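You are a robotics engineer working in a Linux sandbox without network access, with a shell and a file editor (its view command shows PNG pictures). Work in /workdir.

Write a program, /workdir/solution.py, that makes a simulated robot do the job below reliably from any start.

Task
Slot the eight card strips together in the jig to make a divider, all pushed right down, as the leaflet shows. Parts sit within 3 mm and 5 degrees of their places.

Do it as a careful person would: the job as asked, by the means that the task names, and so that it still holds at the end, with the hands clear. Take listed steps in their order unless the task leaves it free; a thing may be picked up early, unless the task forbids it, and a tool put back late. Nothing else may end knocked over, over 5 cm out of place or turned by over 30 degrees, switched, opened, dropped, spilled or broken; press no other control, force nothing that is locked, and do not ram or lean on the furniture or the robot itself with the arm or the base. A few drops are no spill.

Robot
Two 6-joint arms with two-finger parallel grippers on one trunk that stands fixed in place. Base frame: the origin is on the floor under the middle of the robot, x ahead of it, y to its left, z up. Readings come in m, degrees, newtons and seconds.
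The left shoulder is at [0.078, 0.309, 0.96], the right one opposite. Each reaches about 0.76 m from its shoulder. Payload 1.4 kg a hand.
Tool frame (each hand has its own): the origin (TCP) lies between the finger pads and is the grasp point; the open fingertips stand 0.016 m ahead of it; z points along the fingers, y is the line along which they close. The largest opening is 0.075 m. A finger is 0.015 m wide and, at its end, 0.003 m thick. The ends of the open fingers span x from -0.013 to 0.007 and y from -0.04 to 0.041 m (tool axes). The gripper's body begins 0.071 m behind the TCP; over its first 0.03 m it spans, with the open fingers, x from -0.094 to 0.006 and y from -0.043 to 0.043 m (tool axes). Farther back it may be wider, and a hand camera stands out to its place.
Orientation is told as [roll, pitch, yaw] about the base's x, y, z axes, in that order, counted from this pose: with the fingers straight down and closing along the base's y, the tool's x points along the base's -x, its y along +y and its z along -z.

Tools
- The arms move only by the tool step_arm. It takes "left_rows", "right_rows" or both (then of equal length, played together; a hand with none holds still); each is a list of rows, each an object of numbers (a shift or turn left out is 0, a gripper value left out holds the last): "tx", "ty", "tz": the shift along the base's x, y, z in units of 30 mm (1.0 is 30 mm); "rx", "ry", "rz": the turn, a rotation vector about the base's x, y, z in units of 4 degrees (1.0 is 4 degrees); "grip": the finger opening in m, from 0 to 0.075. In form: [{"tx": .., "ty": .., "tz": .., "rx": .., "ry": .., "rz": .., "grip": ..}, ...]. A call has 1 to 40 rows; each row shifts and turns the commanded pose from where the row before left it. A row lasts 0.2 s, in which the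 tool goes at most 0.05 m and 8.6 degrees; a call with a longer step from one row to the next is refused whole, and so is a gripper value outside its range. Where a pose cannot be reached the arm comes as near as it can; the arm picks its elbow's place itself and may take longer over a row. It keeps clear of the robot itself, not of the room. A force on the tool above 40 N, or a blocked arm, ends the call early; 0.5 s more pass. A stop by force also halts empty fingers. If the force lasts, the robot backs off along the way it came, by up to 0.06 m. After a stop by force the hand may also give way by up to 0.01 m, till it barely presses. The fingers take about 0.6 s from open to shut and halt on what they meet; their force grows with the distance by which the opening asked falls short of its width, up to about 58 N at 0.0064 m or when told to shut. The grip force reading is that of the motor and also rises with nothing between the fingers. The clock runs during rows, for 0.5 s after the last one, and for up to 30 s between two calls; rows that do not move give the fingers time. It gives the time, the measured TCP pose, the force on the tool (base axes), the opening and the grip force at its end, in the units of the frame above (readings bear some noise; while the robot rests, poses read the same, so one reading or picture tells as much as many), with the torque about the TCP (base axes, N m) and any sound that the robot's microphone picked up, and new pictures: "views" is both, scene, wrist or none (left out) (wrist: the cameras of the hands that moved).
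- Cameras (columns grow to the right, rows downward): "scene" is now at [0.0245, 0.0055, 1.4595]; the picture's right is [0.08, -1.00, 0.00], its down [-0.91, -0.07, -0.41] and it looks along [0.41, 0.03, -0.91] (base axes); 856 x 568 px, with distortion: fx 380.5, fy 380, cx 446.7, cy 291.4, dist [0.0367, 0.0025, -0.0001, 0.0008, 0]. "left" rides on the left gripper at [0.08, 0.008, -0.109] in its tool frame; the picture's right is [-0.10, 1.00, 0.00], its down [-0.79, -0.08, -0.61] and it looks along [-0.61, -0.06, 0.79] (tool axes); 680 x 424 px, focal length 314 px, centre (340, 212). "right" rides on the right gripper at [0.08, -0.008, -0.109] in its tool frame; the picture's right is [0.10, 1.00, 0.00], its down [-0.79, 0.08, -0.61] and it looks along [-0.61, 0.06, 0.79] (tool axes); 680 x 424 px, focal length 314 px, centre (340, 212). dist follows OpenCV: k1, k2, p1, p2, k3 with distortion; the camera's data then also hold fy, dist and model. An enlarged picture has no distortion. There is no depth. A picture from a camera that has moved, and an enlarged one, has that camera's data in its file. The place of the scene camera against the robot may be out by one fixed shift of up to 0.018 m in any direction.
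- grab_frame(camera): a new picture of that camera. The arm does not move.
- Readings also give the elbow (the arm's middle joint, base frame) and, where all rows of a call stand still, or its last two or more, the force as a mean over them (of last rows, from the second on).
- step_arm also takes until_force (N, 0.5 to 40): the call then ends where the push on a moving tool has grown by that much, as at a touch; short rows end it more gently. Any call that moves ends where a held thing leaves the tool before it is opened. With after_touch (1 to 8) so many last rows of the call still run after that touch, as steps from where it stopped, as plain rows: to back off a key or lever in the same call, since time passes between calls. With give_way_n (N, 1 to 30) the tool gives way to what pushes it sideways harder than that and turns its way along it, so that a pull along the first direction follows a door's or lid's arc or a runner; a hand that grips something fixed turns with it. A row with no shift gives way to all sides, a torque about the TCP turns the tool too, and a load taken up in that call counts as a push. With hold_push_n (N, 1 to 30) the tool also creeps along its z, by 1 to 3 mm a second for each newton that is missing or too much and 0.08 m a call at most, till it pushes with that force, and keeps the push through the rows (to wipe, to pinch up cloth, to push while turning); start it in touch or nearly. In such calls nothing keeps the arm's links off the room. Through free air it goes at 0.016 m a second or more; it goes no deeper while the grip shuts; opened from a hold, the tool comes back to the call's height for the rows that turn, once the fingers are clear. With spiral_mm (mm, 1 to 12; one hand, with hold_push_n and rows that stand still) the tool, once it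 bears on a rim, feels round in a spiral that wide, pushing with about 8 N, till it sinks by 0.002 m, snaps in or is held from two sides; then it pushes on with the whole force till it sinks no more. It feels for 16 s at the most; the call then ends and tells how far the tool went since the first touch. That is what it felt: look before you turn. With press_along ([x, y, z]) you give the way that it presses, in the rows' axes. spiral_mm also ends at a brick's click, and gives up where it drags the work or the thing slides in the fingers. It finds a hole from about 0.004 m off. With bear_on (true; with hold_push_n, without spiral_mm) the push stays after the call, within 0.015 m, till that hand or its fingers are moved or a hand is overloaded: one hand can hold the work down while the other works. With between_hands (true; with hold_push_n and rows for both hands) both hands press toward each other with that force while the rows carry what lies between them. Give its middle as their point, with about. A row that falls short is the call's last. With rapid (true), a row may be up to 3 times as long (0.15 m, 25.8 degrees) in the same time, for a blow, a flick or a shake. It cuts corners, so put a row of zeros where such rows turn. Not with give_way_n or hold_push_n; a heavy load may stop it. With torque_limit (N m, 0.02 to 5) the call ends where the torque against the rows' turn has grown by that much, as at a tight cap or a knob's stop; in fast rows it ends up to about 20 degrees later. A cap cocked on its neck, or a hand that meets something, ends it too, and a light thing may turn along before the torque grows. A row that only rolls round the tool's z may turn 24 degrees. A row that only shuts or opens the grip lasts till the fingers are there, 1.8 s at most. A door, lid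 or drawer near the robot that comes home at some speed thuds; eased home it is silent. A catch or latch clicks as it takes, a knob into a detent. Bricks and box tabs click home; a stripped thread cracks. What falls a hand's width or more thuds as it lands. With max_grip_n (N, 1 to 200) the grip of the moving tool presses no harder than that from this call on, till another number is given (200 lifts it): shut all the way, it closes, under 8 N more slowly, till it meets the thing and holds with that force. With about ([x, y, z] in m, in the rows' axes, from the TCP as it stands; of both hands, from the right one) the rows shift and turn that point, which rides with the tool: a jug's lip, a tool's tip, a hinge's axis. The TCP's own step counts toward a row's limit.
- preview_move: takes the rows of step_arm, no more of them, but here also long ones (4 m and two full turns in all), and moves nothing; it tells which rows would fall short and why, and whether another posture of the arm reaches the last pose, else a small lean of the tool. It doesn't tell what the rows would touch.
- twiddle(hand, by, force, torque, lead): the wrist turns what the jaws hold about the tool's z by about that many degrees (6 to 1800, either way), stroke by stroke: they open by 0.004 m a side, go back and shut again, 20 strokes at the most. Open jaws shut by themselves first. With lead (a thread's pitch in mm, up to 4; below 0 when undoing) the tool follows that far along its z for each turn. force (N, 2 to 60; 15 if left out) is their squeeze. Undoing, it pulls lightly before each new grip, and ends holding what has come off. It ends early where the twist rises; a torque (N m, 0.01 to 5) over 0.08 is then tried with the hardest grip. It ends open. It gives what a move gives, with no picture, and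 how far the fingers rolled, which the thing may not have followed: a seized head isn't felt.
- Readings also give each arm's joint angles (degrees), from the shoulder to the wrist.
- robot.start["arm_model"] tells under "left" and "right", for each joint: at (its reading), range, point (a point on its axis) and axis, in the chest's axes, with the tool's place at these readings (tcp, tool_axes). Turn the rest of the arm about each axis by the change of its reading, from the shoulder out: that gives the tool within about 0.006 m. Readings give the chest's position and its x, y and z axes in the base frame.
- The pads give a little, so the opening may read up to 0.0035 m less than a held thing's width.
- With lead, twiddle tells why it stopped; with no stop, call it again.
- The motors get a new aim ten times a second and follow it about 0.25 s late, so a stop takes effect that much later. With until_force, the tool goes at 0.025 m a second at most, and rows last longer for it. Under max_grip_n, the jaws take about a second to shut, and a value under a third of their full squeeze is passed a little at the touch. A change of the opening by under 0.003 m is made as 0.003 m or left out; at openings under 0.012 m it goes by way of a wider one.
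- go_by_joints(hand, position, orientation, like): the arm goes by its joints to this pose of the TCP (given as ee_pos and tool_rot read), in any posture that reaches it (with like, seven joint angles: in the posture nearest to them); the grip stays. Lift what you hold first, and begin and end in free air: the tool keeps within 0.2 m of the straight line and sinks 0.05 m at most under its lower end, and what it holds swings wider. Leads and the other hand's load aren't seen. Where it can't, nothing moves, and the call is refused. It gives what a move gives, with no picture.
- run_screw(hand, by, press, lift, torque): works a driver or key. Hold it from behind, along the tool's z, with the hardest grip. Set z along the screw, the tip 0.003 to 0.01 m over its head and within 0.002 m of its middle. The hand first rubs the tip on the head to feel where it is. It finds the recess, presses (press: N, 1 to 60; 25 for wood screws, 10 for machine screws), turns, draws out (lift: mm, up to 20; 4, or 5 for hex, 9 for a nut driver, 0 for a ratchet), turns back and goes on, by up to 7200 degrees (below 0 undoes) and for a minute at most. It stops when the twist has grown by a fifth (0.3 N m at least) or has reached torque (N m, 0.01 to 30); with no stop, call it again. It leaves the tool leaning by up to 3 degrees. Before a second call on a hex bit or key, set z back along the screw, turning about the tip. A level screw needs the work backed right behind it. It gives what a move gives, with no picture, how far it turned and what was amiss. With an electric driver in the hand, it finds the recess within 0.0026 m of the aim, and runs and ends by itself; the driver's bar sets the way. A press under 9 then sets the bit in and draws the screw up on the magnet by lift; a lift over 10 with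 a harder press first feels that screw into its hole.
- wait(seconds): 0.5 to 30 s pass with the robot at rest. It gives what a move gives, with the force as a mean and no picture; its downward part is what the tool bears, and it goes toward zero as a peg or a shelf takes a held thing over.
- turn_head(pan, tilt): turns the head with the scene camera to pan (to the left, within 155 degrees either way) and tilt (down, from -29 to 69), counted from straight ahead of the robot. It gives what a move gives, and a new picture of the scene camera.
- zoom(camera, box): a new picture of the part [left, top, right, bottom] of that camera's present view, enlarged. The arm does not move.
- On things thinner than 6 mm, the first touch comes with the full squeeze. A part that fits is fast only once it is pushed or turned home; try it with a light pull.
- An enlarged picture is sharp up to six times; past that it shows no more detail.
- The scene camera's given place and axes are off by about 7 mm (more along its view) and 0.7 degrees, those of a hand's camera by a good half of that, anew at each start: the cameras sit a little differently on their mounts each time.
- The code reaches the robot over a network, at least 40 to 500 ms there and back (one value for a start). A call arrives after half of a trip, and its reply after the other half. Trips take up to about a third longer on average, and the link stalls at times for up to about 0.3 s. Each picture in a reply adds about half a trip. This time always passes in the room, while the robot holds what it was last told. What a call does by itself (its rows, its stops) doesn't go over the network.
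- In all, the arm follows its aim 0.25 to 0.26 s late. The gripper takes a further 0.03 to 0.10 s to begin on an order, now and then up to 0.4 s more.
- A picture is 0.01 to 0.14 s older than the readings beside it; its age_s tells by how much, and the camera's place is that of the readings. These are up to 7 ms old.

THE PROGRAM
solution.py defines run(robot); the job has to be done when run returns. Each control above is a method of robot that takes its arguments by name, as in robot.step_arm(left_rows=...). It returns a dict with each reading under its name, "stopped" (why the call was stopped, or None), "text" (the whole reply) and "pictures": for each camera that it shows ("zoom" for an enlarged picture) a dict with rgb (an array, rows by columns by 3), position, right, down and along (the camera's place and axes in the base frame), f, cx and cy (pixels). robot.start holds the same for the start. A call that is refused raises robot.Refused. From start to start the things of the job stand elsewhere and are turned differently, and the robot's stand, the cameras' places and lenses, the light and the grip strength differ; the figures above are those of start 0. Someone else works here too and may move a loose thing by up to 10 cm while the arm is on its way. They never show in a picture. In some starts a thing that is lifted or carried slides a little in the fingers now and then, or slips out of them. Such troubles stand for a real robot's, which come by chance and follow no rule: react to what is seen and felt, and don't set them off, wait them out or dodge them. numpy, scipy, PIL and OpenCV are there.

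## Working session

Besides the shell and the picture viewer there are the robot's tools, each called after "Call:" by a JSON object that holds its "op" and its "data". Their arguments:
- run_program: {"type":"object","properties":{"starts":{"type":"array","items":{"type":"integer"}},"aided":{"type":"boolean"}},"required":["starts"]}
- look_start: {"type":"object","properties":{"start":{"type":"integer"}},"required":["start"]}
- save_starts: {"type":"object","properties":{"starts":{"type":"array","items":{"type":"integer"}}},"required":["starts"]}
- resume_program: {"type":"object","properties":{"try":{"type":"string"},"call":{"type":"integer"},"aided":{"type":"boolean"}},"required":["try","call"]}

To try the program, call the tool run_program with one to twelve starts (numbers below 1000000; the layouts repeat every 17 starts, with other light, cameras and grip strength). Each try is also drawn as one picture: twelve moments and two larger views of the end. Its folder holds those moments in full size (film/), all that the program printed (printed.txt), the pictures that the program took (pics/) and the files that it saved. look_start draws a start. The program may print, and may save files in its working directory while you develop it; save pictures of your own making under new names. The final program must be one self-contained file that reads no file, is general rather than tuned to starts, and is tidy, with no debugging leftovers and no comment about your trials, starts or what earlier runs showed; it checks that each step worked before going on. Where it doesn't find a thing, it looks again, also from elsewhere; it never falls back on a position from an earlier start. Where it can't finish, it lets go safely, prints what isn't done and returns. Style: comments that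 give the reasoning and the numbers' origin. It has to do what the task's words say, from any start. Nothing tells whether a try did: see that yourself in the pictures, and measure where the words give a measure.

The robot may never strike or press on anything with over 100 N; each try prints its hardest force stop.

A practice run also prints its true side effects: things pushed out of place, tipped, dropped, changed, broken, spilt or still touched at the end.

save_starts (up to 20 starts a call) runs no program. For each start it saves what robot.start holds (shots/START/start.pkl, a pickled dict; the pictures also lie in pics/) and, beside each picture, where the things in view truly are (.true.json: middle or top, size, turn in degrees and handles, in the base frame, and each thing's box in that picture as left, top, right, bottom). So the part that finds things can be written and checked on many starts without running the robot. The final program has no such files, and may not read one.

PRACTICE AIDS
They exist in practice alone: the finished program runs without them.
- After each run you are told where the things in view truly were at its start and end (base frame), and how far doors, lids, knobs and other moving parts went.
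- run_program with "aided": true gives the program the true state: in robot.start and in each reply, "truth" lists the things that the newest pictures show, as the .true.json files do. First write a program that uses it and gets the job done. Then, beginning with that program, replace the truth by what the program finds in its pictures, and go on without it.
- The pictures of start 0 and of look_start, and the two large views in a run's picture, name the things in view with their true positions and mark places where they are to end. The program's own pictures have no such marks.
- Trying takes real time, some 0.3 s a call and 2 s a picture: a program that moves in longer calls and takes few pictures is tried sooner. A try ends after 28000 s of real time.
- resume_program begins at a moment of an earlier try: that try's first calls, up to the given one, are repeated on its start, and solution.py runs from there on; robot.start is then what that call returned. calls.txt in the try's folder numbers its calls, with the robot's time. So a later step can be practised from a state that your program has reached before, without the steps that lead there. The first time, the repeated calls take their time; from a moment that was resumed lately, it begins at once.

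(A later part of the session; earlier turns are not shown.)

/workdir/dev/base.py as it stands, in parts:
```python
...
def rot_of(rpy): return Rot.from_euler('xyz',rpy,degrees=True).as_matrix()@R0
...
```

```bash
cd /workdir; ls runs; cat runs/*_start1/printed.txt
```

```text
001_start0
003_start0
004_start1
/workdir/runs/004_start1 2 True
{'name': 'divider jig', 'centre': [0.443, -0.035, 0.763], 'size': [0.228, 0.216, 0.046], 'yaw': 86.0, 'tilt': 0, 'foot_top_z': [0.74, 0.786]}
{'name': 'divider strip', 'centre': [0.383, 0.315, 0.777], 'size': [0.191, 0.002, 0.056], 'yaw': 4.0, 'tilt': 0, 'foot_top_z': [0.749, 0.805]}
{'name': 'divider strip', 'centre': [0.386, 0.271, 0.777], 'size': [0.191, 0.002, 0.056], 'yaw': 4.0, 'tilt': 0, 'foot_top_z': [0.749, 0.805]}
{'name': 'divider strip', 'centre': [0.389, 0.227, 0.777], 'size': [0.191, 0.002, 0.056], 'yaw': 4.0, 'tilt': 0, 'foot_top_z': [0.749, 0.805]}
{'name': 'divider strip', 'centre': [0.392, 0.183, 0.777], 'size': [0.191, 0.002, 0.056], 'yaw': 4.0, 'tilt': 0, 'foot_top_z': [0.749, 0.805]}
{'name': 'divider strip', 'centre': [0.5, -0.247, 0.777], 'size': [0.191, 0.002, 0.056], 'yaw': -23.0, 'tilt': 180, 'foot_top_z': [0.749, 0.805]}
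{'name': 'divider strip', 'centre': [0.482, -0.287, 0.777], 'size': [0.191, 0.002, 0.056], 'yaw': -23.0, 'tilt': 180, 'foot_top_z': [0.749, 0.805]}
{'name': 'divider strip', 'centre': [0.465, -0.328, 0.777], 'size': [0.191, 0.002, 0.056], 'yaw': -23.0, 'tilt': 180, 'foot_top_z': [0.749, 0.805]}
{'name': 'divider strip', 'centre': [0.447, -0.368, 0.777], 'size': [0.191, 0.002, 0.056], 'yaw': -23.0, 'tilt': 180, 'foot_top_z': [0.749, 0.805]}
{'name': 'blue strip rack', 'centre': [0.388, 0.249, 0.754], 'size': [0.19, 0.22, 0.029], 'yaw': -86.0, 'tilt': 0, 'foot_top_z': [0.74, 0.769]}
{'name': 'grey strip rack', 'centre': [0.474, -0.307, 0.754], 'size': [0.19, 0.22, 0.029], 'yaw': -113.0, 'tilt': 0, 'foot_top_z': [0.74, 0.769]}
   3.3 left cmd [0.25 0.45 1.  ] [0 0 0] err [-1.3 -3.6 -1. ] [ 0.7 -0.3  1.6] F [-1.5, -1.2, -1.2] g 0.075 0.1 None
   7.4 right cmd [ 0.4   -0.035  0.92 ] [0 0 0] err [4.6 0.8 4.1] [ 1.5 -1.3  0.8] F [-3.6, -1.5, -1.4] g 0.075 0.0 None
time: 7.4
left_ee_pos: [0.2475, 0.4476, 0.9994]
left_tool_rot: [0.5, 0.0, 0.1]
left_wrist_force: [-1.9, -1.9, -1.7]
left_ft_torque: [0.04, -0.01, 0.0]
left_grip_width: 0.075
left_grip_force: 0.1
left_joint angles: [-32.3, 0.4, 0.0, 99.8, 79.6, 90.4, -32.2]
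left_elbow: [0.0779, 0.3121, 1.224]
right_ee_pos: [0.4046, -0.0342, 0.9241]
right_tool_rot: [1.5, -1.3, 0.8]
right_wrist_force: [-3.6, -1.5, -1.4]
right_ft_torque: [-0.02, -0.01, 0.05]
right_grip_width: 0.075
right_grip_force: 0.0
right_joint angles: [34.2, 46.7, 0.0, 51.6, 79.8, 89.4, 33.4]
right_elbow: [0.2351, -0.181, 1.1409]
right joints allow a turn about the tool's z of: [80.0, -160.0]
chest position: [-0.0001, -0.0002, 0.9601]
chest axes: [[1.0, 0.0, 0.0], [0.0, 1.0, 0.0], [0.0, 0.0, 1.0]]
head pan, tilt: [-2.8, 59.6]
   9.4 right cmd [ 0.4   -0.035  0.86 ] [0 0 0] err [ 0.  -0.5 14.4] [0.7 0.  0.4] F [-0.6, -0.3, 0.2] g 0.075 0.1 None
  13.2 right cmd [ 0.44  -0.035  0.88 ] [ 0  0 86] err [ 1.9 -0.2  3.4] [-0.1 -0.9 -2.7] F [-1.7, -3.2, -0.1] g 0.075 0.0 None
  15.6 right cmd [0.44 0.02 0.84] [ 0  0 86] err [ 1.9 -7.5  9.8] [-0.6 -1.5  0.6] F [-2.0, -2.5, 0.0] g 0.075 0.0 None
  16.7 right cmd [0.44 0.08 0.84] [ 0  0 86] err [  1.4 -67.3  14.4] [-0.7 -1.6  0.2] F [-3.0, -2.4, 1.2] g 0.075 0.0 None
  18.1 right cmd [0.44 0.08 0.9 ] [ 0  0 86] err [  0.7 -66.6 -45.1] [-0.7 -1.5  0.3] F [0.5, 0.9, 0.1] g 0.075 0.0 None
  20.7 right cmd [ 0.47 -0.17  0.86] [ 0  0 67] err [ -3.8 -61.3 -51.2] [ 0.1 -0.7 -0.7] F [3.6, 0.8, -0.7] g 0.075 0.1 None
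  22.4 right cmd [ 0.47 -0.14  0.84] [  0 -20  67] err [-12.8 -71.4 -53.7] [ 1.4  3.  -0.8] F [3.2, 1.1, -1.4] g 0.075 0.0 None
  26.4 right cmd [ 0.474 -0.307  0.88 ] [  0   0 -23] err [  1.4 -64.1 -39.2] [ 0.6 -2.   2.2] F [-3.7, 0.5, -1.1] g 0.075 0.1 None
  27.6 right cmd [ 0.475 -0.307  0.88 ] [  0   0 -23] err [ -2.7 -63.7 -38.5] [ 0.3 -1.2  0.9] F [-4.9, 0.9, -0.4] g 0.075 0.1 None
  28.6 right cmd [ 0.476 -0.307  0.88 ] [  0   0 -23] err [ -2.2 -63.8 -37.7] [ 0.3 -1.3  0.9] F [-4.2, -0.3, 0.1] g 0.075 0.1 None
  29.5 right cmd [ 0.477 -0.307  0.88 ] [  0   0 -23] err [ -3.1 -64.2 -38.6] [ 0.2 -1.2  0.8] F [-5.0, 1.0, -0.9] g 0.075 0.1 None
  30.5 right cmd [ 0.478 -0.307  0.88 ] [  0   0 -23] err [ -2.4 -64.1 -37.9] [ 0.3 -1.3  0.8] F [-3.0, 0.7, -0.6] g 0.075 0.1 None
  31.4 right cmd [ 0.479 -0.307  0.88 ] [  0   0 -23] err [ -3.  -64.3 -38.5] [ 0.3 -1.2  0.8] F [-5.3, 0.8, 0.4] g 0.075 0.1 None
  32.4 right cmd [ 0.48  -0.307  0.88 ] [  0   0 -23] err [ -2.5 -64.6 -38. ] [ 0.3 -1.3  0.8] F [-4.2, 0.7, -0.5] g 0.075 0.0 None
  33.3 right cmd [ 0.479 -0.307  0.88 ] [  0   0 -23] err [ -1.4 -64.7 -38.5] [ 0.2 -1.2  0.8] F [-2.7, -0.2, -0.2] g 0.075 0.0 None
  34.3 right cmd [ 0.478 -0.307  0.88 ] [  0   0 -23] err [ -0.3 -64.8 -38.5] [ 0.2 -1.2  0.8] F [-2.0, -0.5, 1.1] g 0.075 0.0 None
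  35.2 right cmd [ 0.477 -0.307  0.88 ] [  0   0 -23] err [  0.7 -64.9 -38.5] [ 0.2 -1.2  0.8] F [-1.3, 0.5, 0.0] g 0.075 0.0 None
  36.2 right cmd [ 0.476 -0.307  0.88 ] [  0   0 -23] err [  1.7 -64.7 -38.5] [ 0.2 -1.3  0.8] F [0.7, 0.3, 1.4] g 0.075 0.2 None
  37.1 right cmd [ 0.475 -0.307  0.88 ] [  0   0 -23] err [ -0.2 -64.5 -40.5] [ 0.1 -0.7  0.8] F [1.6, 0.7, 0.7] g 0.075 0.0 None
  38.1 right cmd [ 0.474 -0.307  0.88 ] [  0   0 -23] err [ -0.1 -64.2 -41.4] [ 0.1 -0.5  0.8] F [1.9, -0.9, 0.6] g 0.075 0.1 None
  39.0 right cmd [ 0.473 -0.307  0.88 ] [  0   0 -23] err [ -2.7 -63.8 -44.4] [0.  0.1 0.8] F [1.9, -0.7, -0.1] g 0.075 0.1 None
  40.0 right cmd [ 0.472 -0.307  0.88 ] [  0   0 -23] err [ -1.4 -63.9 -44.5] [0.  0.  0.8] F [2.4, -0.3, 0.2] g 0.075 0.0 None
  40.9 right cmd [ 0.471 -0.307  0.88 ] [  0   0 -23] err [ -2.6 -63.4 -46.2] [-0.1  0.4  0.7] F [3.1, -1.2, 0.1] g 0.075 0.1 None
  41.8 right cmd [ 0.47  -0.307  0.88 ] [  0   0 -23] err [ -2.3 -63.4 -47.7] [-0.1  0.5  0.7] F [2.6, -0.4, -0.6] g 0.075 0.0 None
  42.8 right cmd [ 0.469 -0.307  0.88 ] [  0   0 -23] err [ -3.1 -62.9 -49.3] [-0.2  0.8  0.7] F [3.6, -0.1, -0.6] g 0.075 0.1 None
  43.8 right cmd [ 0.468 -0.307  0.88 ] [  0   0 -23] err [ -4.4 -62.7 -51.1] [-0.2  1.1  0.7] F [4.2, -1.1, -0.3] g 0.075 0.0 None
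  44.7 right cmd [ 0.469 -0.307  0.88 ] [  0   0 -23] err [ -5.6 -62.7 -51.7] [-0.2  1.1  0.7] F [2.8, -0.1, -0.4] g 0.075 0.1 None
  45.7 right cmd [ 0.47  -0.307  0.88 ] [  0   0 -23] err [ -6.7 -62.7 -51.6] [-0.3  1.1  0.7] F [1.6, -0.3, -0.1] g 0.075 0.1 None
  46.6 right cmd [ 0.471 -0.307  0.88 ] [  0   0 -23] err [ -7.7 -62.9 -51.6] [-0.3  1.1  0.7] F [0.1, 1.1, -0.1] g 0.075 0.1 None
  47.6 right cmd [ 0.472 -0.307  0.88 ] [  0   0 -23] err [ -8.7 -62.8 -51.5] [-0.3  1.2  0.7] F [-2.0, 0.1, -2.0] g 0.075 0.0 None
  48.5 right cmd [ 0.473 -0.307  0.88 ] [  0   0 -23] err [ -8.8 -63.  -50.8] [-0.2  1.   0.7] F [-1.0, 0.9, -0.8] g 0.075 0.0 None
  49.5 right cmd [ 0.474 -0.307  0.88 ] [  0   0 -23] err [ -6.6 -63.5 -48.6] [-0.1  0.4  0.7] F [-2.8, 1.0, -1.2] g 0.075 0.1 None
  50.4 right cmd [ 0.474 -0.306  0.88 ] [  0   0 -23] err [ -6.3 -64.4 -48.5] [-0.1  0.3  0.7] F [-2.6, 0.6, -1.0] g 0.075 0.0 None
  51.4 right cmd [ 0.474 -0.305  0.88 ] [  0   0 -23] err [ -6.1 -65.  -48.6] [-0.1  0.3  0.7] F [-2.8, 0.3, -0.7] g 0.075 0.0 None
  52.3 right cmd [ 0.474 -0.304  0.88 ] [  0   0 -23] err [ -5.6 -65.2 -48.5] [-0.1  0.3  0.7] F [-2.8, 0.8, -0.9] g 0.075 0.1 None
  53.2 right cmd [ 0.474 -0.303  0.88 ] [  0   0 -23] err [ -5.3 -65.7 -48.5] [-0.1  0.2  0.6] F [-1.0, 0.8, -0.6] g 0.075 0.1 None
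  54.2 right cmd [ 0.474 -0.302  0.88 ] [  0   0 -23] err [ -5.2 -66.4 -48.3] [-0.1  0.2  0.5] F [-1.9, -0.1, -1.0] g 0.075 0.2 None
  55.1 right cmd [ 0.474 -0.301  0.88 ] [  0   0 -23] err [ -5.1 -67.2 -48.2] [-0.1  0.2  0.4] F [-0.9, -0.8, -0.9] g 0.075 0.1 None
  56.1 right cmd [ 0.474 -0.302  0.88 ] [  0   0 -23] err [ -5.1 -66.2 -48.2] [-0.1  0.2  0.4] F [-1.0, 0.1, 0.1] g 0.075 0.1 None
  57.0 right cmd [ 0.474 -0.303  0.88 ] [  0   0 -23] err [ -5.  -65.3 -48.1] [-0.1  0.2  0.4] F [-2.2, 0.3, -1.1] g 0.075 0.1 None
  58.0 right cmd [ 0.474 -0.304  0.88 ] [  0   0 -23] err [ -5.  -64.6 -48. ] [-0.1  0.2  0.4] F [-1.9, 0.1, 0.0] g 0.075 0.1 None
  58.9 right cmd [ 0.474 -0.305  0.88 ] [  0   0 -23] err [ -4.9 -64.  -47.9] [-0.1  0.2  0.3] F [-2.1, 0.6, -0.3] g 0.075 0.1 None
  59.9 right cmd [ 0.474 -0.306  0.88 ] [  0   0 -23] err [ -5.1 -64.  -47.8] [-0.1  0.1  0.2] F [-1.4, 0.0, 0.1] g 0.075 0.1 None
  60.8 right cmd [ 0.474 -0.307  0.88 ] [  0   0 -23] err [ -5.1 -63.3 -47.8] [-0.1  0.1  0.2] F [-2.2, 1.7, -0.5] g 0.075 0.0 None
  61.8 right cmd [ 0.474 -0.308  0.88 ] [  0   0 -23] err [ -4.9 -62.5 -47.7] [-0.1  0.1  0.1] F [-3.6, 1.0, -1.1] g 0.075 0.1 None
  62.7 right cmd [ 0.474 -0.309  0.88 ] [  0   0 -23] err [ -4.4 -61.7 -47.4] [-0.1  0.   0.1] F [-2.1, 1.0, -0.6] g 0.075 0.1 None
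  63.6 right cmd [ 0.474 -0.31   0.88 ] [  0   0 -23] err [ -4.4 -60.8 -47.3] [-0.1  0.   0.1] F [-2.1, -0.4, -1.5] g 0.075 0.0 None
  64.6 right cmd [ 0.474 -0.311  0.88 ] [  0   0 -23] err [ -4.3 -61.5 -47.5] [-0.1 -0.1  0. ] F [-1.5, 0.1, -0.2] g 0.075 0.1 None
  65.5 right cmd [ 0.474 -0.312  0.88 ] [  0   0 -23] err [ -4.  -61.1 -46.6] [-0.1 -0.1 -0.1] F [-2.9, 1.5, 0.7] g 0.075 0.1 None
  66.5 right cmd [ 0.474 -0.313  0.88 ] [  0   0 -23] err [ -3.9 -61.4 -46.6] [-0.1 -0.1 -0.1] F [-3.3, 0.4, -0.3] g 0.075 0.1 None
  67.4 right cmd [ 0.474 -0.312  0.88 ] [  0   0 -23] err [ -3.7 -62.5 -46.3] [ 0.  -0.2 -0.1] F [-1.4, 0.1, -0.1] g 0.075 0.1 None
  68.4 right cmd [ 0.474 -0.311  0.88 ] [  0   0 -23] err [ -3.6 -63.5 -46.3] [ 0.  -0.2 -0.1] F [-1.4, -0.1, 0.1] g 0.075 0.2 None
  69.3 right cmd [ 0.474 -0.31   0.88 ] [  0   0 -23] err [ -3.5 -64.2 -46.2] [ 0.  -0.2  0. ] F [-2.3, 0.2, -0.1] g 0.075 0.1 None
  70.3 right cmd [ 0.474 -0.309  0.88 ] [  0   0 -23] err [ -3.2 -64.7 -46.1] [ 0.  -0.2  0. ] F [-1.5, 1.5, -0.8] g 0.075 0.0 None
  71.2 right cmd [ 0.474 -0.308  0.88 ] [  0   0 -23] err [ -3.  -65.4 -46.1] [ 0.  -0.3  0.1] F [-1.4, -0.1, 0.1] g 0.075 0.0 None
  72.2 right cmd [ 0.474 -0.307  0.88 ] [  0   0 -23] err [ -2.8 -65.6 -45.9] [ 0.  -0.3  0.1] F [-0.9, 0.7, -1.2] g 0.075 0.0 None
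  73.1 right cmd [ 0.474 -0.307  0.881] [  0   0 -23] err [ -2.7 -65.4 -46.8] [ 0.  -0.3  0.2] F [0.0, 0.0, -0.3] g 0.075 0.1 None
  74.0 right cmd [ 0.474 -0.307  0.882] [  0   0 -23] err [ -2.8 -65.3 -47.7] [ 0.  -0.3  0.2] F [0.9, -0.3, 0.1] g 0.075 0.0 None
  75.0 right cmd [ 0.474 -0.307  0.883] [  0   0 -23] err [ -3.3 -65.5 -48.6] [-0.1 -0.2  0.1] F [-1.2, -0.3, -0.3] g 0.075 0.0 None
  75.9 right cmd [ 0.474 -0.307  0.884] [  0   0 -23] err [ -3.9 -65.7 -49.3] [-0.1 -0.1  0.1] F [-0.7, 0.0, 0.2] g 0.075 0.1 None
  76.9 right cmd [ 0.474 -0.307  0.885] [  0   0 -23] err [ -5.2 -65.5 -50.1] [-0.2  0.3  0.1] F [-2.6, 0.7, 0.0] g 0.075 0.0 None
  77.8 right cmd [ 0.474 -0.307  0.886] [  0   0 -23] err [ -5.6 -65.3 -50.9] [-0.2  0.4  0.1] F [-2.0, 0.4, -0.4] g 0.075 0.0 None
  78.8 right cmd [ 0.474 -0.307  0.885] [  0   0 -23] err [ -6.  -65.  -49.7] [-0.2  0.5  0.1] F [-2.0, -0.1, -1.4] g 0.075 0.1 None
  79.7 right cmd [ 0.474 -0.307  0.884] [  0   0 -23] err [ -5.7 -65.  -48.8] [-0.2  0.4  0.1] F [-1.4, -0.2, 0.3] g 0.075 0.0 None
  80.7 right cmd [ 0.474 -0.307  0.883] [  0   0 -23] err [ -5.5 -65.1 -47.7] [-0.2  0.3  0.1] F [-0.3, -0.4, 0.0] g 0.075 0.1 None
  81.6 right cmd [ 0.474 -0.307  0.882] [  0   0 -23] err [ -5.4 -65.3 -46.7] [-0.2  0.3  0.1] F [-1.1, 0.3, -0.2] g 0.075 0.1 None
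  82.5 right cmd [ 0.474 -0.307  0.881] [  0   0 -23] err [ -5.3 -65.3 -45.7] [-0.2  0.3  0.1] F [0.7, 0.9, -0.1] g 0.075 0.1 None
  83.5 right cmd [ 0.474 -0.307  0.88 ] [  0   0 -23] err [ -5.2 -65.3 -44.7] [-0.2  0.3  0.1] F [-0.8, -0.7, 0.7] g 0.075 0.1 None
  84.4 right cmd [ 0.474 -0.307  0.879] [  0   0 -23] err [ -5.  -65.4 -43.8] [-0.2  0.2  0.1] F [-1.1, -0.7, -0.2] g 0.075 0.0 None
  85.4 right cmd [ 0.474 -0.307  0.878] [  0   0 -23] err [ -4.4 -65.4 -43.1] [-0.1  0.1  0.1] F [-0.6, 1.0, 0.5] g 0.075 0.0 None
  86.3 right cmd [ 0.474 -0.307  0.877] [  0   0 -23] err [ -3.6 -65.6 -42. ] [-0.1 -0.1  0.1] F [-0.3, 0.0, 0.4] g 0.075 0.0 None
  87.3 right cmd [ 0.474 -0.307  0.876] [  0   0 -23] err [ -3.2 -65.8 -41.2] [-0.1 -0.2  0.1] F [0.3, 0.0, 1.2] g 0.075 0.1 None
  88.2 right cmd [ 0.474 -0.307  0.875] [  0   0 -23] err [ -2.5 -66.1 -40.5] [-0.1 -0.3  0.1] F [0.1, -0.1, -0.3] g 0.075 0.1 None
  89.2 right cmd [ 0.474 -0.307  0.874] [  0   0 -23] err [ -2.4 -66.1 -39.6] [-0.1 -0.4  0.1] F [0.4, -0.4, 0.4] g 0.075 0.1 None
  90.1 right cmd [ 0.474 -0.307  0.875] [  0   0 -23] err [ -2.4 -66.1 -40.6] [-0.1 -0.3  0.1] F [-0.6, -0.3, 0.5] g 0.075 0.0 None
  91.0 right cmd [ 0.474 -0.307  0.876] [  0   0 -23] err [ -2.5 -65.9 -41.6] [-0.1 -0.3  0.1] F [0.1, 0.3, 1.0] g 0.075 0.0 None
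  92.0 right cmd [ 0.474 -0.307  0.877] [  0   0 -23] err [ -2.6 -66.  -42.5] [-0.1 -0.3  0.1] F [0.7, 0.0, -0.5] g 0.075 0.0 None
  92.9 right cmd [ 0.474 -0.307  0.878] [  0   0 -23] err [ -2.6 -65.8 -43.5] [-0.1 -0.3  0.2] F [0.0, -0.2, -0.7] g 0.075 0.0 None
  93.9 right cmd [ 0.474 -0.307  0.879] [  0   0 -23] err [ -2.6 -65.7 -44.4] [-0.1 -0.3  0.2] F [0.0, 0.1, -1.2] g 0.075 0.0 None
  94.8 right cmd [ 0.474 -0.307  0.88 ] [  0   0 -23] err [ -2.8 -65.9 -45.4] [-0.1 -0.3  0.1] F [-0.7, 0.4, 0.2] g 0.075 0.1 None
129.48729729652405
```

```bash
cd /workdir; python3 -c "
import pickle
L=pickle.load(open('runs/004_start1/log.pkl','rb'))
for e in L[1:16]:
    r=e[-1]
    if e[0]=='go':
        print(e[1:4], [l for l in r['text'].split('\n') if not l.startswith(('left_','right_e','right_t','right_w','right_f','right_g','chest','head'))])
        t=[(x['name'][:4],x['centre']) for x in r.get('truth',[]) if 'grey' in x['name']]
        print('   ',t)
"; ls runs/004_start1/pics | tr '\n' ' '
```

```text
('left', [0.25, 0.45, 1.0], [0, 0, 0]) ['time: 3.3', 'right_joint angles: [-38.3, 5.2, 0.0, 92.7, 82.0, 90.1, -37.9]', "left joints allow a turn about the tool's z of: [80.0, -160.0]"]
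    [('grey', [0.474, -0.307, 0.754])]
('right', [0.4, -0.035, 0.92], [0, 0, 0]) ['time: 7.4', 'right_joint angles: [34.2, 46.7, 0.0, 51.6, 79.8, 89.4, 33.4]', "right joints allow a turn about the tool's z of: [80.0, -160.0]"]
    [('grey', [0.474, -0.307, 0.754])]
('right', [0.4, -0.035, 0.86], [0, 0, 0]) ['time: 9.4', 'right_joint angles: [34.4, 47.2, 0.0, 62.2, 70.2, 89.4, 34.0]', "right joints allow a turn about the tool's z of: [80.0, -160.0]"]
    [('grey', [0.474, -0.307, 0.754])]
('right', [0.44, -0.035, 0.88], [0, 0, 86]) ['time: 13.2', 'right_joint angles: [38.4, 56.5, 0.0, 42.9, 79.8, 89.4, -44.9]', "right joints allow a turn about the tool's z of: [170.0, -70.0]"]
    [('grey', [0.474, -0.307, 0.754])]
('right', [0.44, 0.02, 0.84], [0, 0, 86]) ['time: 15.6', 'right_joint angles: [42.6, 71.8, 0.0, 20.9, 85.9, 89.4, -44.0]', 'right hand out of reach, approached as far as the arm can: row 3 (row 3: joint 4 at its end (1 is at the shoulder); short by 0.012 m and 0.0 degrees)', "right joints allow a turn about the tool's z of: [0.0, -70.0]"]
    [('grey', [0.474, -0.307, 0.754])]
('right', [0.44, 0.08, 0.84], [0, 0, 86]) ['time: 16.7', 'right_joint angles: [42.7, 72.1, 0.0, 19.1, 87.1, 89.4, -43.5]', 'right hand out of reach, approached as far as the arm can: row 1 (row 1: joint 4 at its end (1 is at the shoulder); short by 0.027 m and 0.0 degrees)', "right joints allow a turn about the tool's z of: [0.0, -70.0]"]
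    [('grey', [0.474, -0.307, 0.754])]
('right', [0.44, 0.08, 0.9], [0, 0, 86]) ['time: 18.1', 'right_joint angles: [42.8, 72.3, 0.0, 18.7, 87.5, 89.4, -43.5]', 'right hand out of reach, approached as far as the arm can: row 1 (row 1: joint 4 at its end (1 is at the shoulder); short by 0.011 m and 0.0 degrees)', "right joints allow a turn about the tool's z of: [0.0, -70.0]"]
    [('grey', [0.474, -0.307, 0.754])]
('right', [0.47, -0.17, 0.86], [0, 0, 67]) ['time: 20.7', 'right_joint angles: [14.2, 44.3, 0.0, 82.7, 52.7, 89.3, -52.2]', "right joints allow a turn about the tool's z of: [180.0, -60.0]"]
    [('grey', [0.473, -0.309, 0.754])]
('right', [0.47, -0.14, 0.84], [0, -20, 67]) ['time: 22.4', 'right_joint angles: [11.5, 38.1, 0.0, 98.4, 34.6, 75.4, -53.7]', "right joints allow a turn about the tool's z of: [180.0, -60.0]"]
    []
('right', [0.474, -0.307, 0.88], [0, 0, -23]) ['time: 26.4', 'right_joint angles: [-10.9, 46.3, 0.0, 71.2, 60.4, 89.8, 9.9]', "right joints allow a turn about the tool's z of: [110.0, -130.0]"]
    [('grey', [0.454, -0.375, 0.754])]
('right', [np.float64(0.475), np.float64(-0.307), np.float64(0.88)], [0, 0, -23]) ['time: 27.6', 'right_joint angles: [-10.9, 46.4, 0.0, 71.1, 61.4, 90.0, 11.2]', "right joints allow a turn about the tool's z of: [110.0, -130.0]"]
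    [('grey', [0.454, -0.375, 0.754])]
000_left.json 000_left.png 000_right.json 000_right.png 000_scene.json 000_scene.png 002_right.json 002_right.png 002_scene.json 002_scene.png 003_zoom.json 003_zoom.png 004_right.json 004_right.png 005_right.json 005_right.png 005_scene.json 005_scene.png 006_zoom.json 006_zoom.png 007_zoom.json 007_zoom.png 008_right.json 008_right.png 009_right.json 009_right.png 010_zoom.json 010_zoom.png 012_right.json 012_right.png 014_right.json 014_right.png 015_right.json 015_right.png 015_scene.json 015_scene.png 
```

View /workdir/runs/004_start1/film.png

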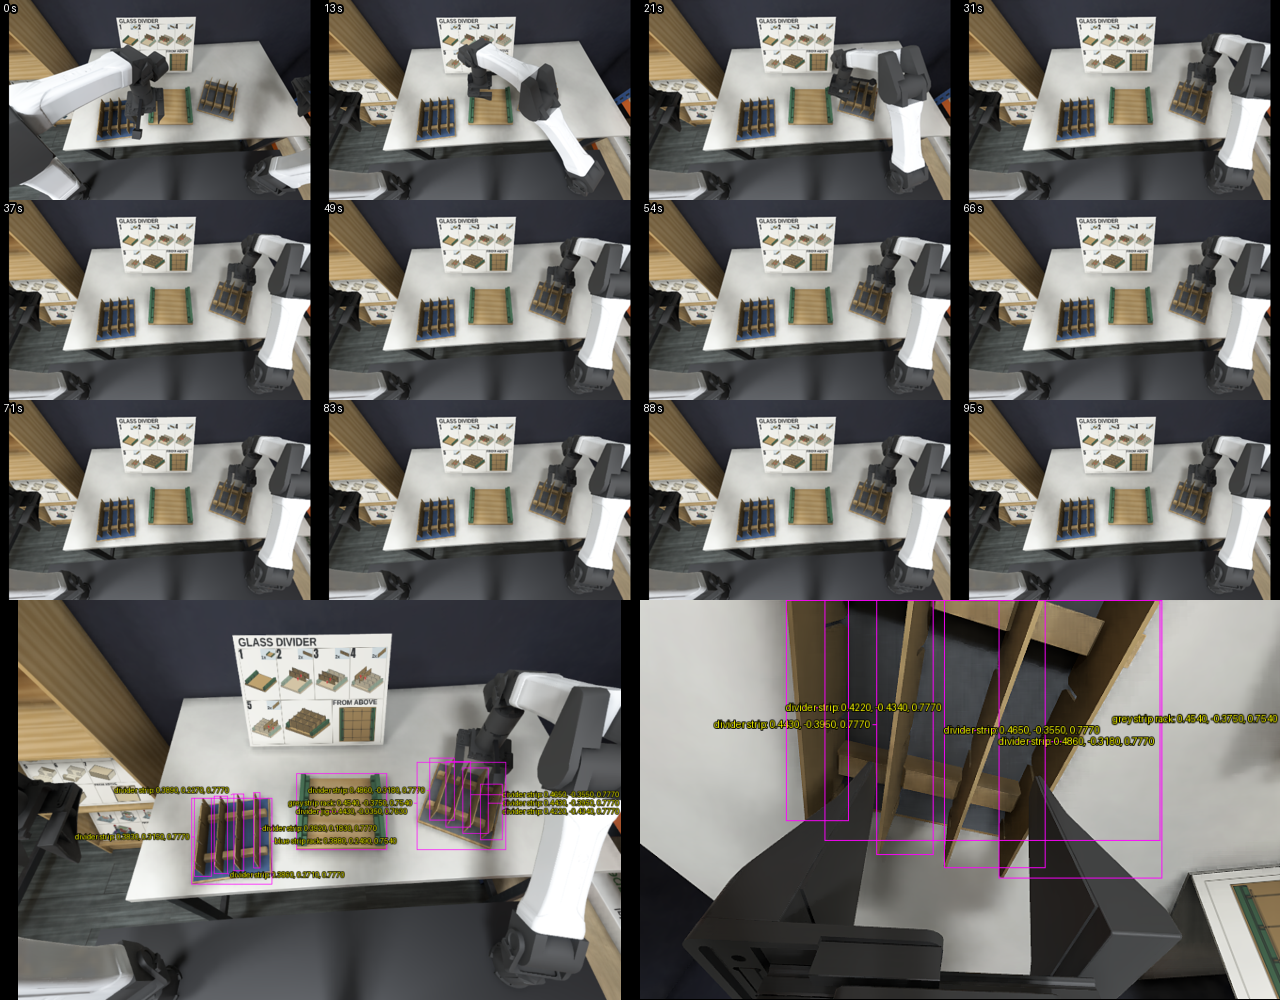

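```bash
cd /workdir; python3 -c "
import cv2, numpy as np
d='runs/004_start1/pics/'
a=[cv2.resize(cv2.imread(d+n+'.png'),(680,424)) for n in ['002_right','005_right','008_right','010_zoom','012_right','014_right']]
cv2.imwrite('view/m.png',np.vstack([np.hstack(a[i:i+2]) for i in (0,2,4)]))
"; cat runs/004_start1/pics/010_zoom.json
```

```text
{"position": [0.4419, -0.0705, 0.9619], "right": [-0.9995, -0.0299, -0.0118], "down": [-0.0306, 0.7752, 0.631], "along": [-0.0098, 0.6311, -0.7756], "f": 627.8, "cx": 340.0, "cy": 424.0, "age_s": 0.025}
```

View /workdir/view/m.png

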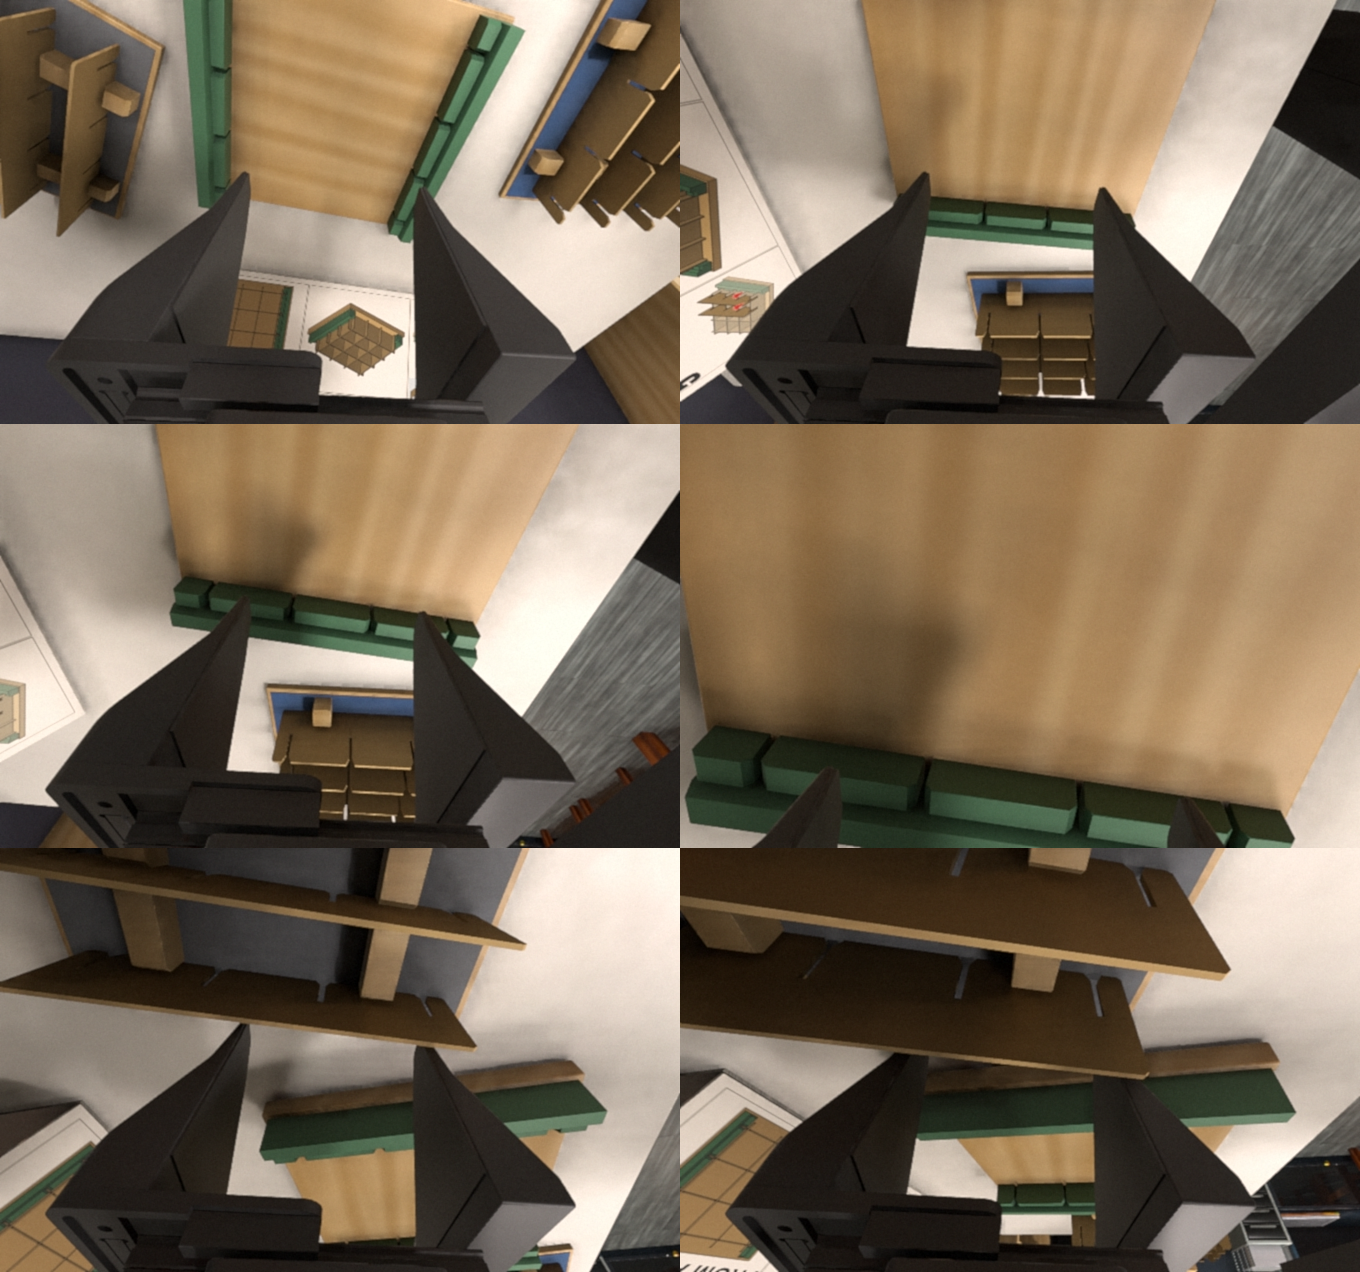

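```bash
cd /workdir; python3 -c "
import cv2, numpy as np
d='runs/003_start0/pics/'
a=[cv2.imread(d+n+'_zoom.png') for n in ['007','008','004','005']]
cv2.imwrite('view/m.png',np.vstack([np.hstack(a[i:i+2]) for i in (0,2)]))
"
```

```text
(no output)
```

View /workdir/view/m.png

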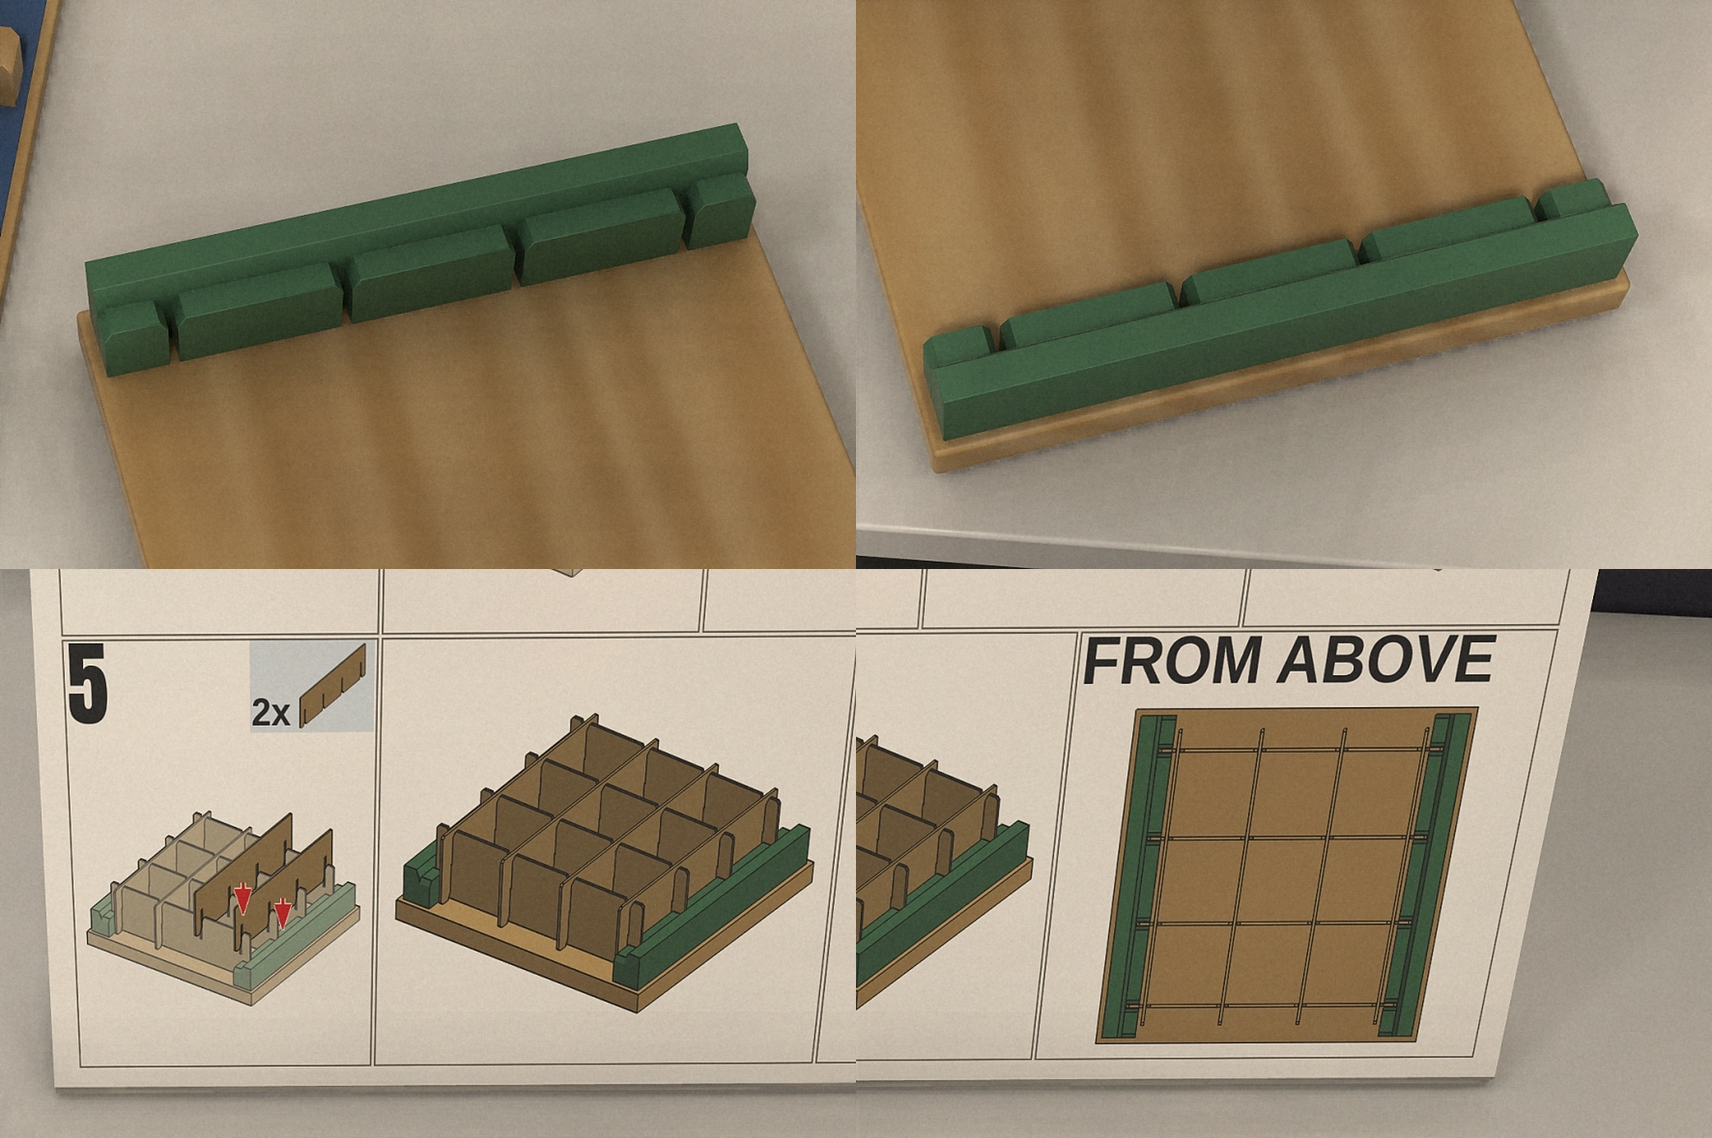

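```bash
cd /workdir; cat > dev/kin.py <<'EOF'
import numpy as np
from scipy.spatial.transform import Rotation as Rot

def unit(v):
    v = np.asarray(v, float)
    return v / np.linalg.norm(v, axis=-1, keepdims=True)

def pose(R=None, p=(0, 0, 0)):
    T = np.eye(4)
    if R is not None:
        T[:3, :3] = R
    T[:3, 3] = p
    return T

def turn(axis, deg):
    return Rot.from_rotvec(unit(axis) * np.radians(deg)).as_matrix()

def wrap(deg):
    return (deg + 180.0) % 360.0 - 180.0

class Chain:
    """Six-joint arm: swivel, three parallel pitch joints, wrist yaw, roll. Angles in degrees."""
    def __init__(self, model, chest):
        keep = [0, 1, 3, 4, 5, 6]
        self.q0 = np.array(model['at'])[keep]
        self.lo, self.hi = np.array(model['range'])[keep].T
        self.point = np.array(model['point'])[keep] + chest
        self.axis = unit(np.array(model['axis'])[keep])
        self.T0 = pose(Rot.from_matrix(np.array(model['tool_axes']).T).as_matrix(), np.array(model['tcp']) + chest)
        P, A = self.point, self.axis
        self.swivel = np.sign(A[0, 2])
        out = np.cross(A[1], [0, 0, 1])
        wrist = P[5] + A[5] * ((P[4] - P[5]) @ A[5])
        flat = np.array([[(x - P[0]) @ out, x[2]] for x in (P[1], P[2], P[3], wrist)])
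        self.shoulder = flat[0]
        links = np.diff(flat, axis=0)
        self.length = np.linalg.norm(links, axis=1)
        self.bend = np.degrees(np.arctan2(links[:, 0], links[:, 1])) - np.cumsum(self.q0[1:4])
        R0 = self.T0[:3, :3]
        self.wrist = R0.T @ (wrist - self.T0[:3, 3])
        self.yaw_sign = np.sign(A[4] @ out)
        self.roll_sign = np.sign(A[5] @ R0[:, 2])
        self.zero = np.zeros(6)
        self.zero = wrap(self.q0 - self.ik(self.T0))

    def fk(self, q):
        T = np.eye(4)
        for a, p, d in zip(self.axis, self.point, np.asarray(q) - self.q0):
            R = turn(a, d)
            T = T @ pose(R, p - R @ p)
        return T @ self.T0

    def ik(self, T):
        """Joint angles for tool poses (..., 4, 4); NaN where the arm is too short."""
        R, z = T[..., :3, :3], T[..., :3, 2]
        W = T[..., :3, 3] + R @ self.wrist
        dx, dy = W[..., 0] - self.point[0, 0], W[..., 1] - self.point[0, 1]
        az = np.arctan2(dy, dx)
        c, s = np.cos(az), np.sin(az)
        side = np.stack([-s, c, 0 * c], -1)
        hand = np.arctan2(z[..., 0] * c + z[..., 1] * s, z[..., 2]) % (2 * np.pi)
        a, b, h = self.length
        r = np.hypot(dx, dy) - self.shoulder[0] - h * np.sin(hand)
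        up = W[..., 2] - self.shoulder[1] - h * np.cos(hand)
        with np.errstate(invalid='ignore'):
            elbow = np.arccos((r * r + up * up - a * a - b * b) / (2 * a * b))
        upper = np.arctan2(r, up) - np.arctan2(b * np.sin(elbow), a + b * np.cos(elbow))
        pitch = np.degrees(np.stack([upper, upper + elbow, hand], -1)) - self.bend
        yaw = np.arcsin(np.clip((z * side).sum(-1), -1, 1))
        roll = np.arctan2((R[..., :, 0] * side).sum(-1), (R[..., :, 1] * side).sum(-1))
        q = np.stack([self.swivel * np.degrees(az), pitch[..., 0], pitch[..., 1] - pitch[..., 0], pitch[..., 2] - pitch[..., 1],
                      self.yaw_sign * np.degrees(yaw), self.roll_sign * np.degrees(roll)], -1)
        return wrap(q + self.zero)
EOF
cat > dev/t_kin.py <<'EOF'
import pickle,sys
sys.path.insert(0,'dev')
from kin import *
from base import rot_of
np.set_printoptions(precision=4,suppress=True,linewidth=160)
L=pickle.load(open('runs/004_start1/log.pkl','rb'))
s=L[0][1]
for h in('left','right'):
    c=Chain(s['arm_model'][h],np.array(s['chest position']))
    print(c.length,c.bend,c.shoulder,c.wrist,c.zero,c.yaw_sign,c.roll_sign)
    rng=np.random.default_rng(0)
    for i in range(3):
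        q=c.q0+rng.uniform(-40,40,6); print(c.ik(c.fk(q))-q)
for e in L[1:16]:
    if e[0]=='go':
        r=e[-1]; T=pose(rot_of(r['right_tool_rot']),r['right_ee_pos']); q=np.array(r['right_joint angles'])[[0,1,3,4,5,6]]
        print(c.ik(T)-q,(c.fk(q)-T)[:3,3]*1e3)
EOF
python3 dev/t_kin.py
python3 -c "
import cv2,numpy as np
im=cv2.imread('runs/003_start0/pics/005_zoom.png')
src=np.float32([[1137-856,709.5-569],[1478.5-856,707-569],[1416-856,1041.5-569],[1095.5-856,1043.5-569]])
k=4
dst=np.float32([[0,0],[228,0],[228,216],[0,216]])*k+20
o=cv2.warpPerspective(im,cv2.getPerspectiveTransform(src,dst),(228*k+40,216*k+40),flags=cv2.INTER_CUBIC)
cv2.imwrite('view/m.png',o)
g=cv2.cvtColor(o,cv2.COLOR_BGR2GRAY).astype(float)
from scipy.signal import find_peaks
p=g[20+95*k:20+120*k].mean(0); print('x',(find_peaks(-p,prominence=4)[0]-20)/k-114)
p=g[:,20+100*k:20+128*k].mean(1); print('y',(find_peaks(-p,prominence=4)[0]-20)/k-108)
p=g[:,20+15*k:20+26*k].mean(1); print('y',(find_peaks(-p,prominence=3)[0]-20)/k-108)
"
```

```text
[0.264  0.2523 0.074 ] [ -0.0079 -13.77     0.0161] [0.02   0.9601] [-0.044   0.     -0.1663] [-0.006   0.0056 -0.0071  0.0209 90.0002  0.0003] 1.0 -1.0
[ 0.0005  0.002   0.0057 -0.009   0.0031 -0.0045]
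[-0.0006 -0.0006  0.      0.0016 -0.0011 -0.0021]
[ 0.0004  0.0027  0.0013 -0.0031  0.0024 -0.0013]
[0.264  0.2522 0.074 ] [ -0.0072 -13.7693   0.0027] [0.02   0.9601] [-0.044  -0.     -0.1663] [ 0.0087  0.0011 -0.0012  0.004  90.005   0.0133] -1.0 1.0
[-0.0066 -0.0015  0.0022  0.0003 -0.0152  0.0106]
[ 0.0008  0.0011 -0.004   0.0006  0.0065  0.0045]
[-0.0058 -0.0021  0.0003 -0.0034 -0.01   -0.0019]
[ 0.0086 -0.0243  0.0285 -0.0256  0.063   0.113 ] [ 0.1007  0.0162 -0.0087]
[ 0.0642  0.0415 -0.0787  0.027   0.07    0.0607] [ 0.0343 -0.3327  0.0086]
[ 0.0018  0.0873 -0.1377  0.0603  0.0246  0.0084] [-0.2587 -0.0806  0.0764]
[-0.0167  0.2376 -0.2848  0.1405  0.0403 -0.0078] [-0.3275  0.1046  0.6362]
[ 0.0482 -0.0621  0.0971 -0.1302 -0.0042  0.0686] [ 0.0479 -0.5424 -0.0799]
[-0.0183  0.3598 -0.6416  0.3408  0.0108  0.0046] [-0.131   0.1783  0.3327]
[ 0.0181  1.255  -2.5651  1.2413  0.0807  0.0391] [-0.5312 -0.3688 -0.0976]
[ 0.0127  0.0492 -0.0977 -0.0014  0.0912  0.1185] [-0.4147  0.0387 -0.0716]
[ 0.024   0.0581 -0.0403  0.0232 -0.0278 -0.0409] [ 0.0233 -0.2145  0.2282]
[ 0.0875  0.0548 -0.0551  0.0278 -0.0394  0.0861] [-0.2087 -0.7715  0.155 ]
[ 0.0079 -0.0002 -0.0795 -0.0546 -0.0562  0.0101] [-0.6763 -0.0763 -0.2633]
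x [-114.5  -112.75 -110.5  -108.25  -99.75  -96.75  -89.25  -87.25  -84.25
  -82.    -79.75  -29.25  -27.    -24.75   26.     28.     78.5    81.
   83.     86.     90.25   95.75   98.5   101.    109.5   111.5   113.25]
y [-108.25 -106.25  -83.75  -81.75  -79.75  -28.75  -26.75  -24.75   26.5
   28.5    79.     81.5    83.5   105.5   107.5   110.  ]
y [-108.5  -106.5  -104.5  -102.   -100.    -86.75  -84.25  -81.75  -78.75
  -40.5   -33.75  -31.75  -29.    -26.5   -23.75  -13.25   23.25   26.25
   28.75   31.25   36.5    60.25   78.25   81.     83.75   86.25   92.75
  101.25  103.5   105.75  107.75  110.  ]
```

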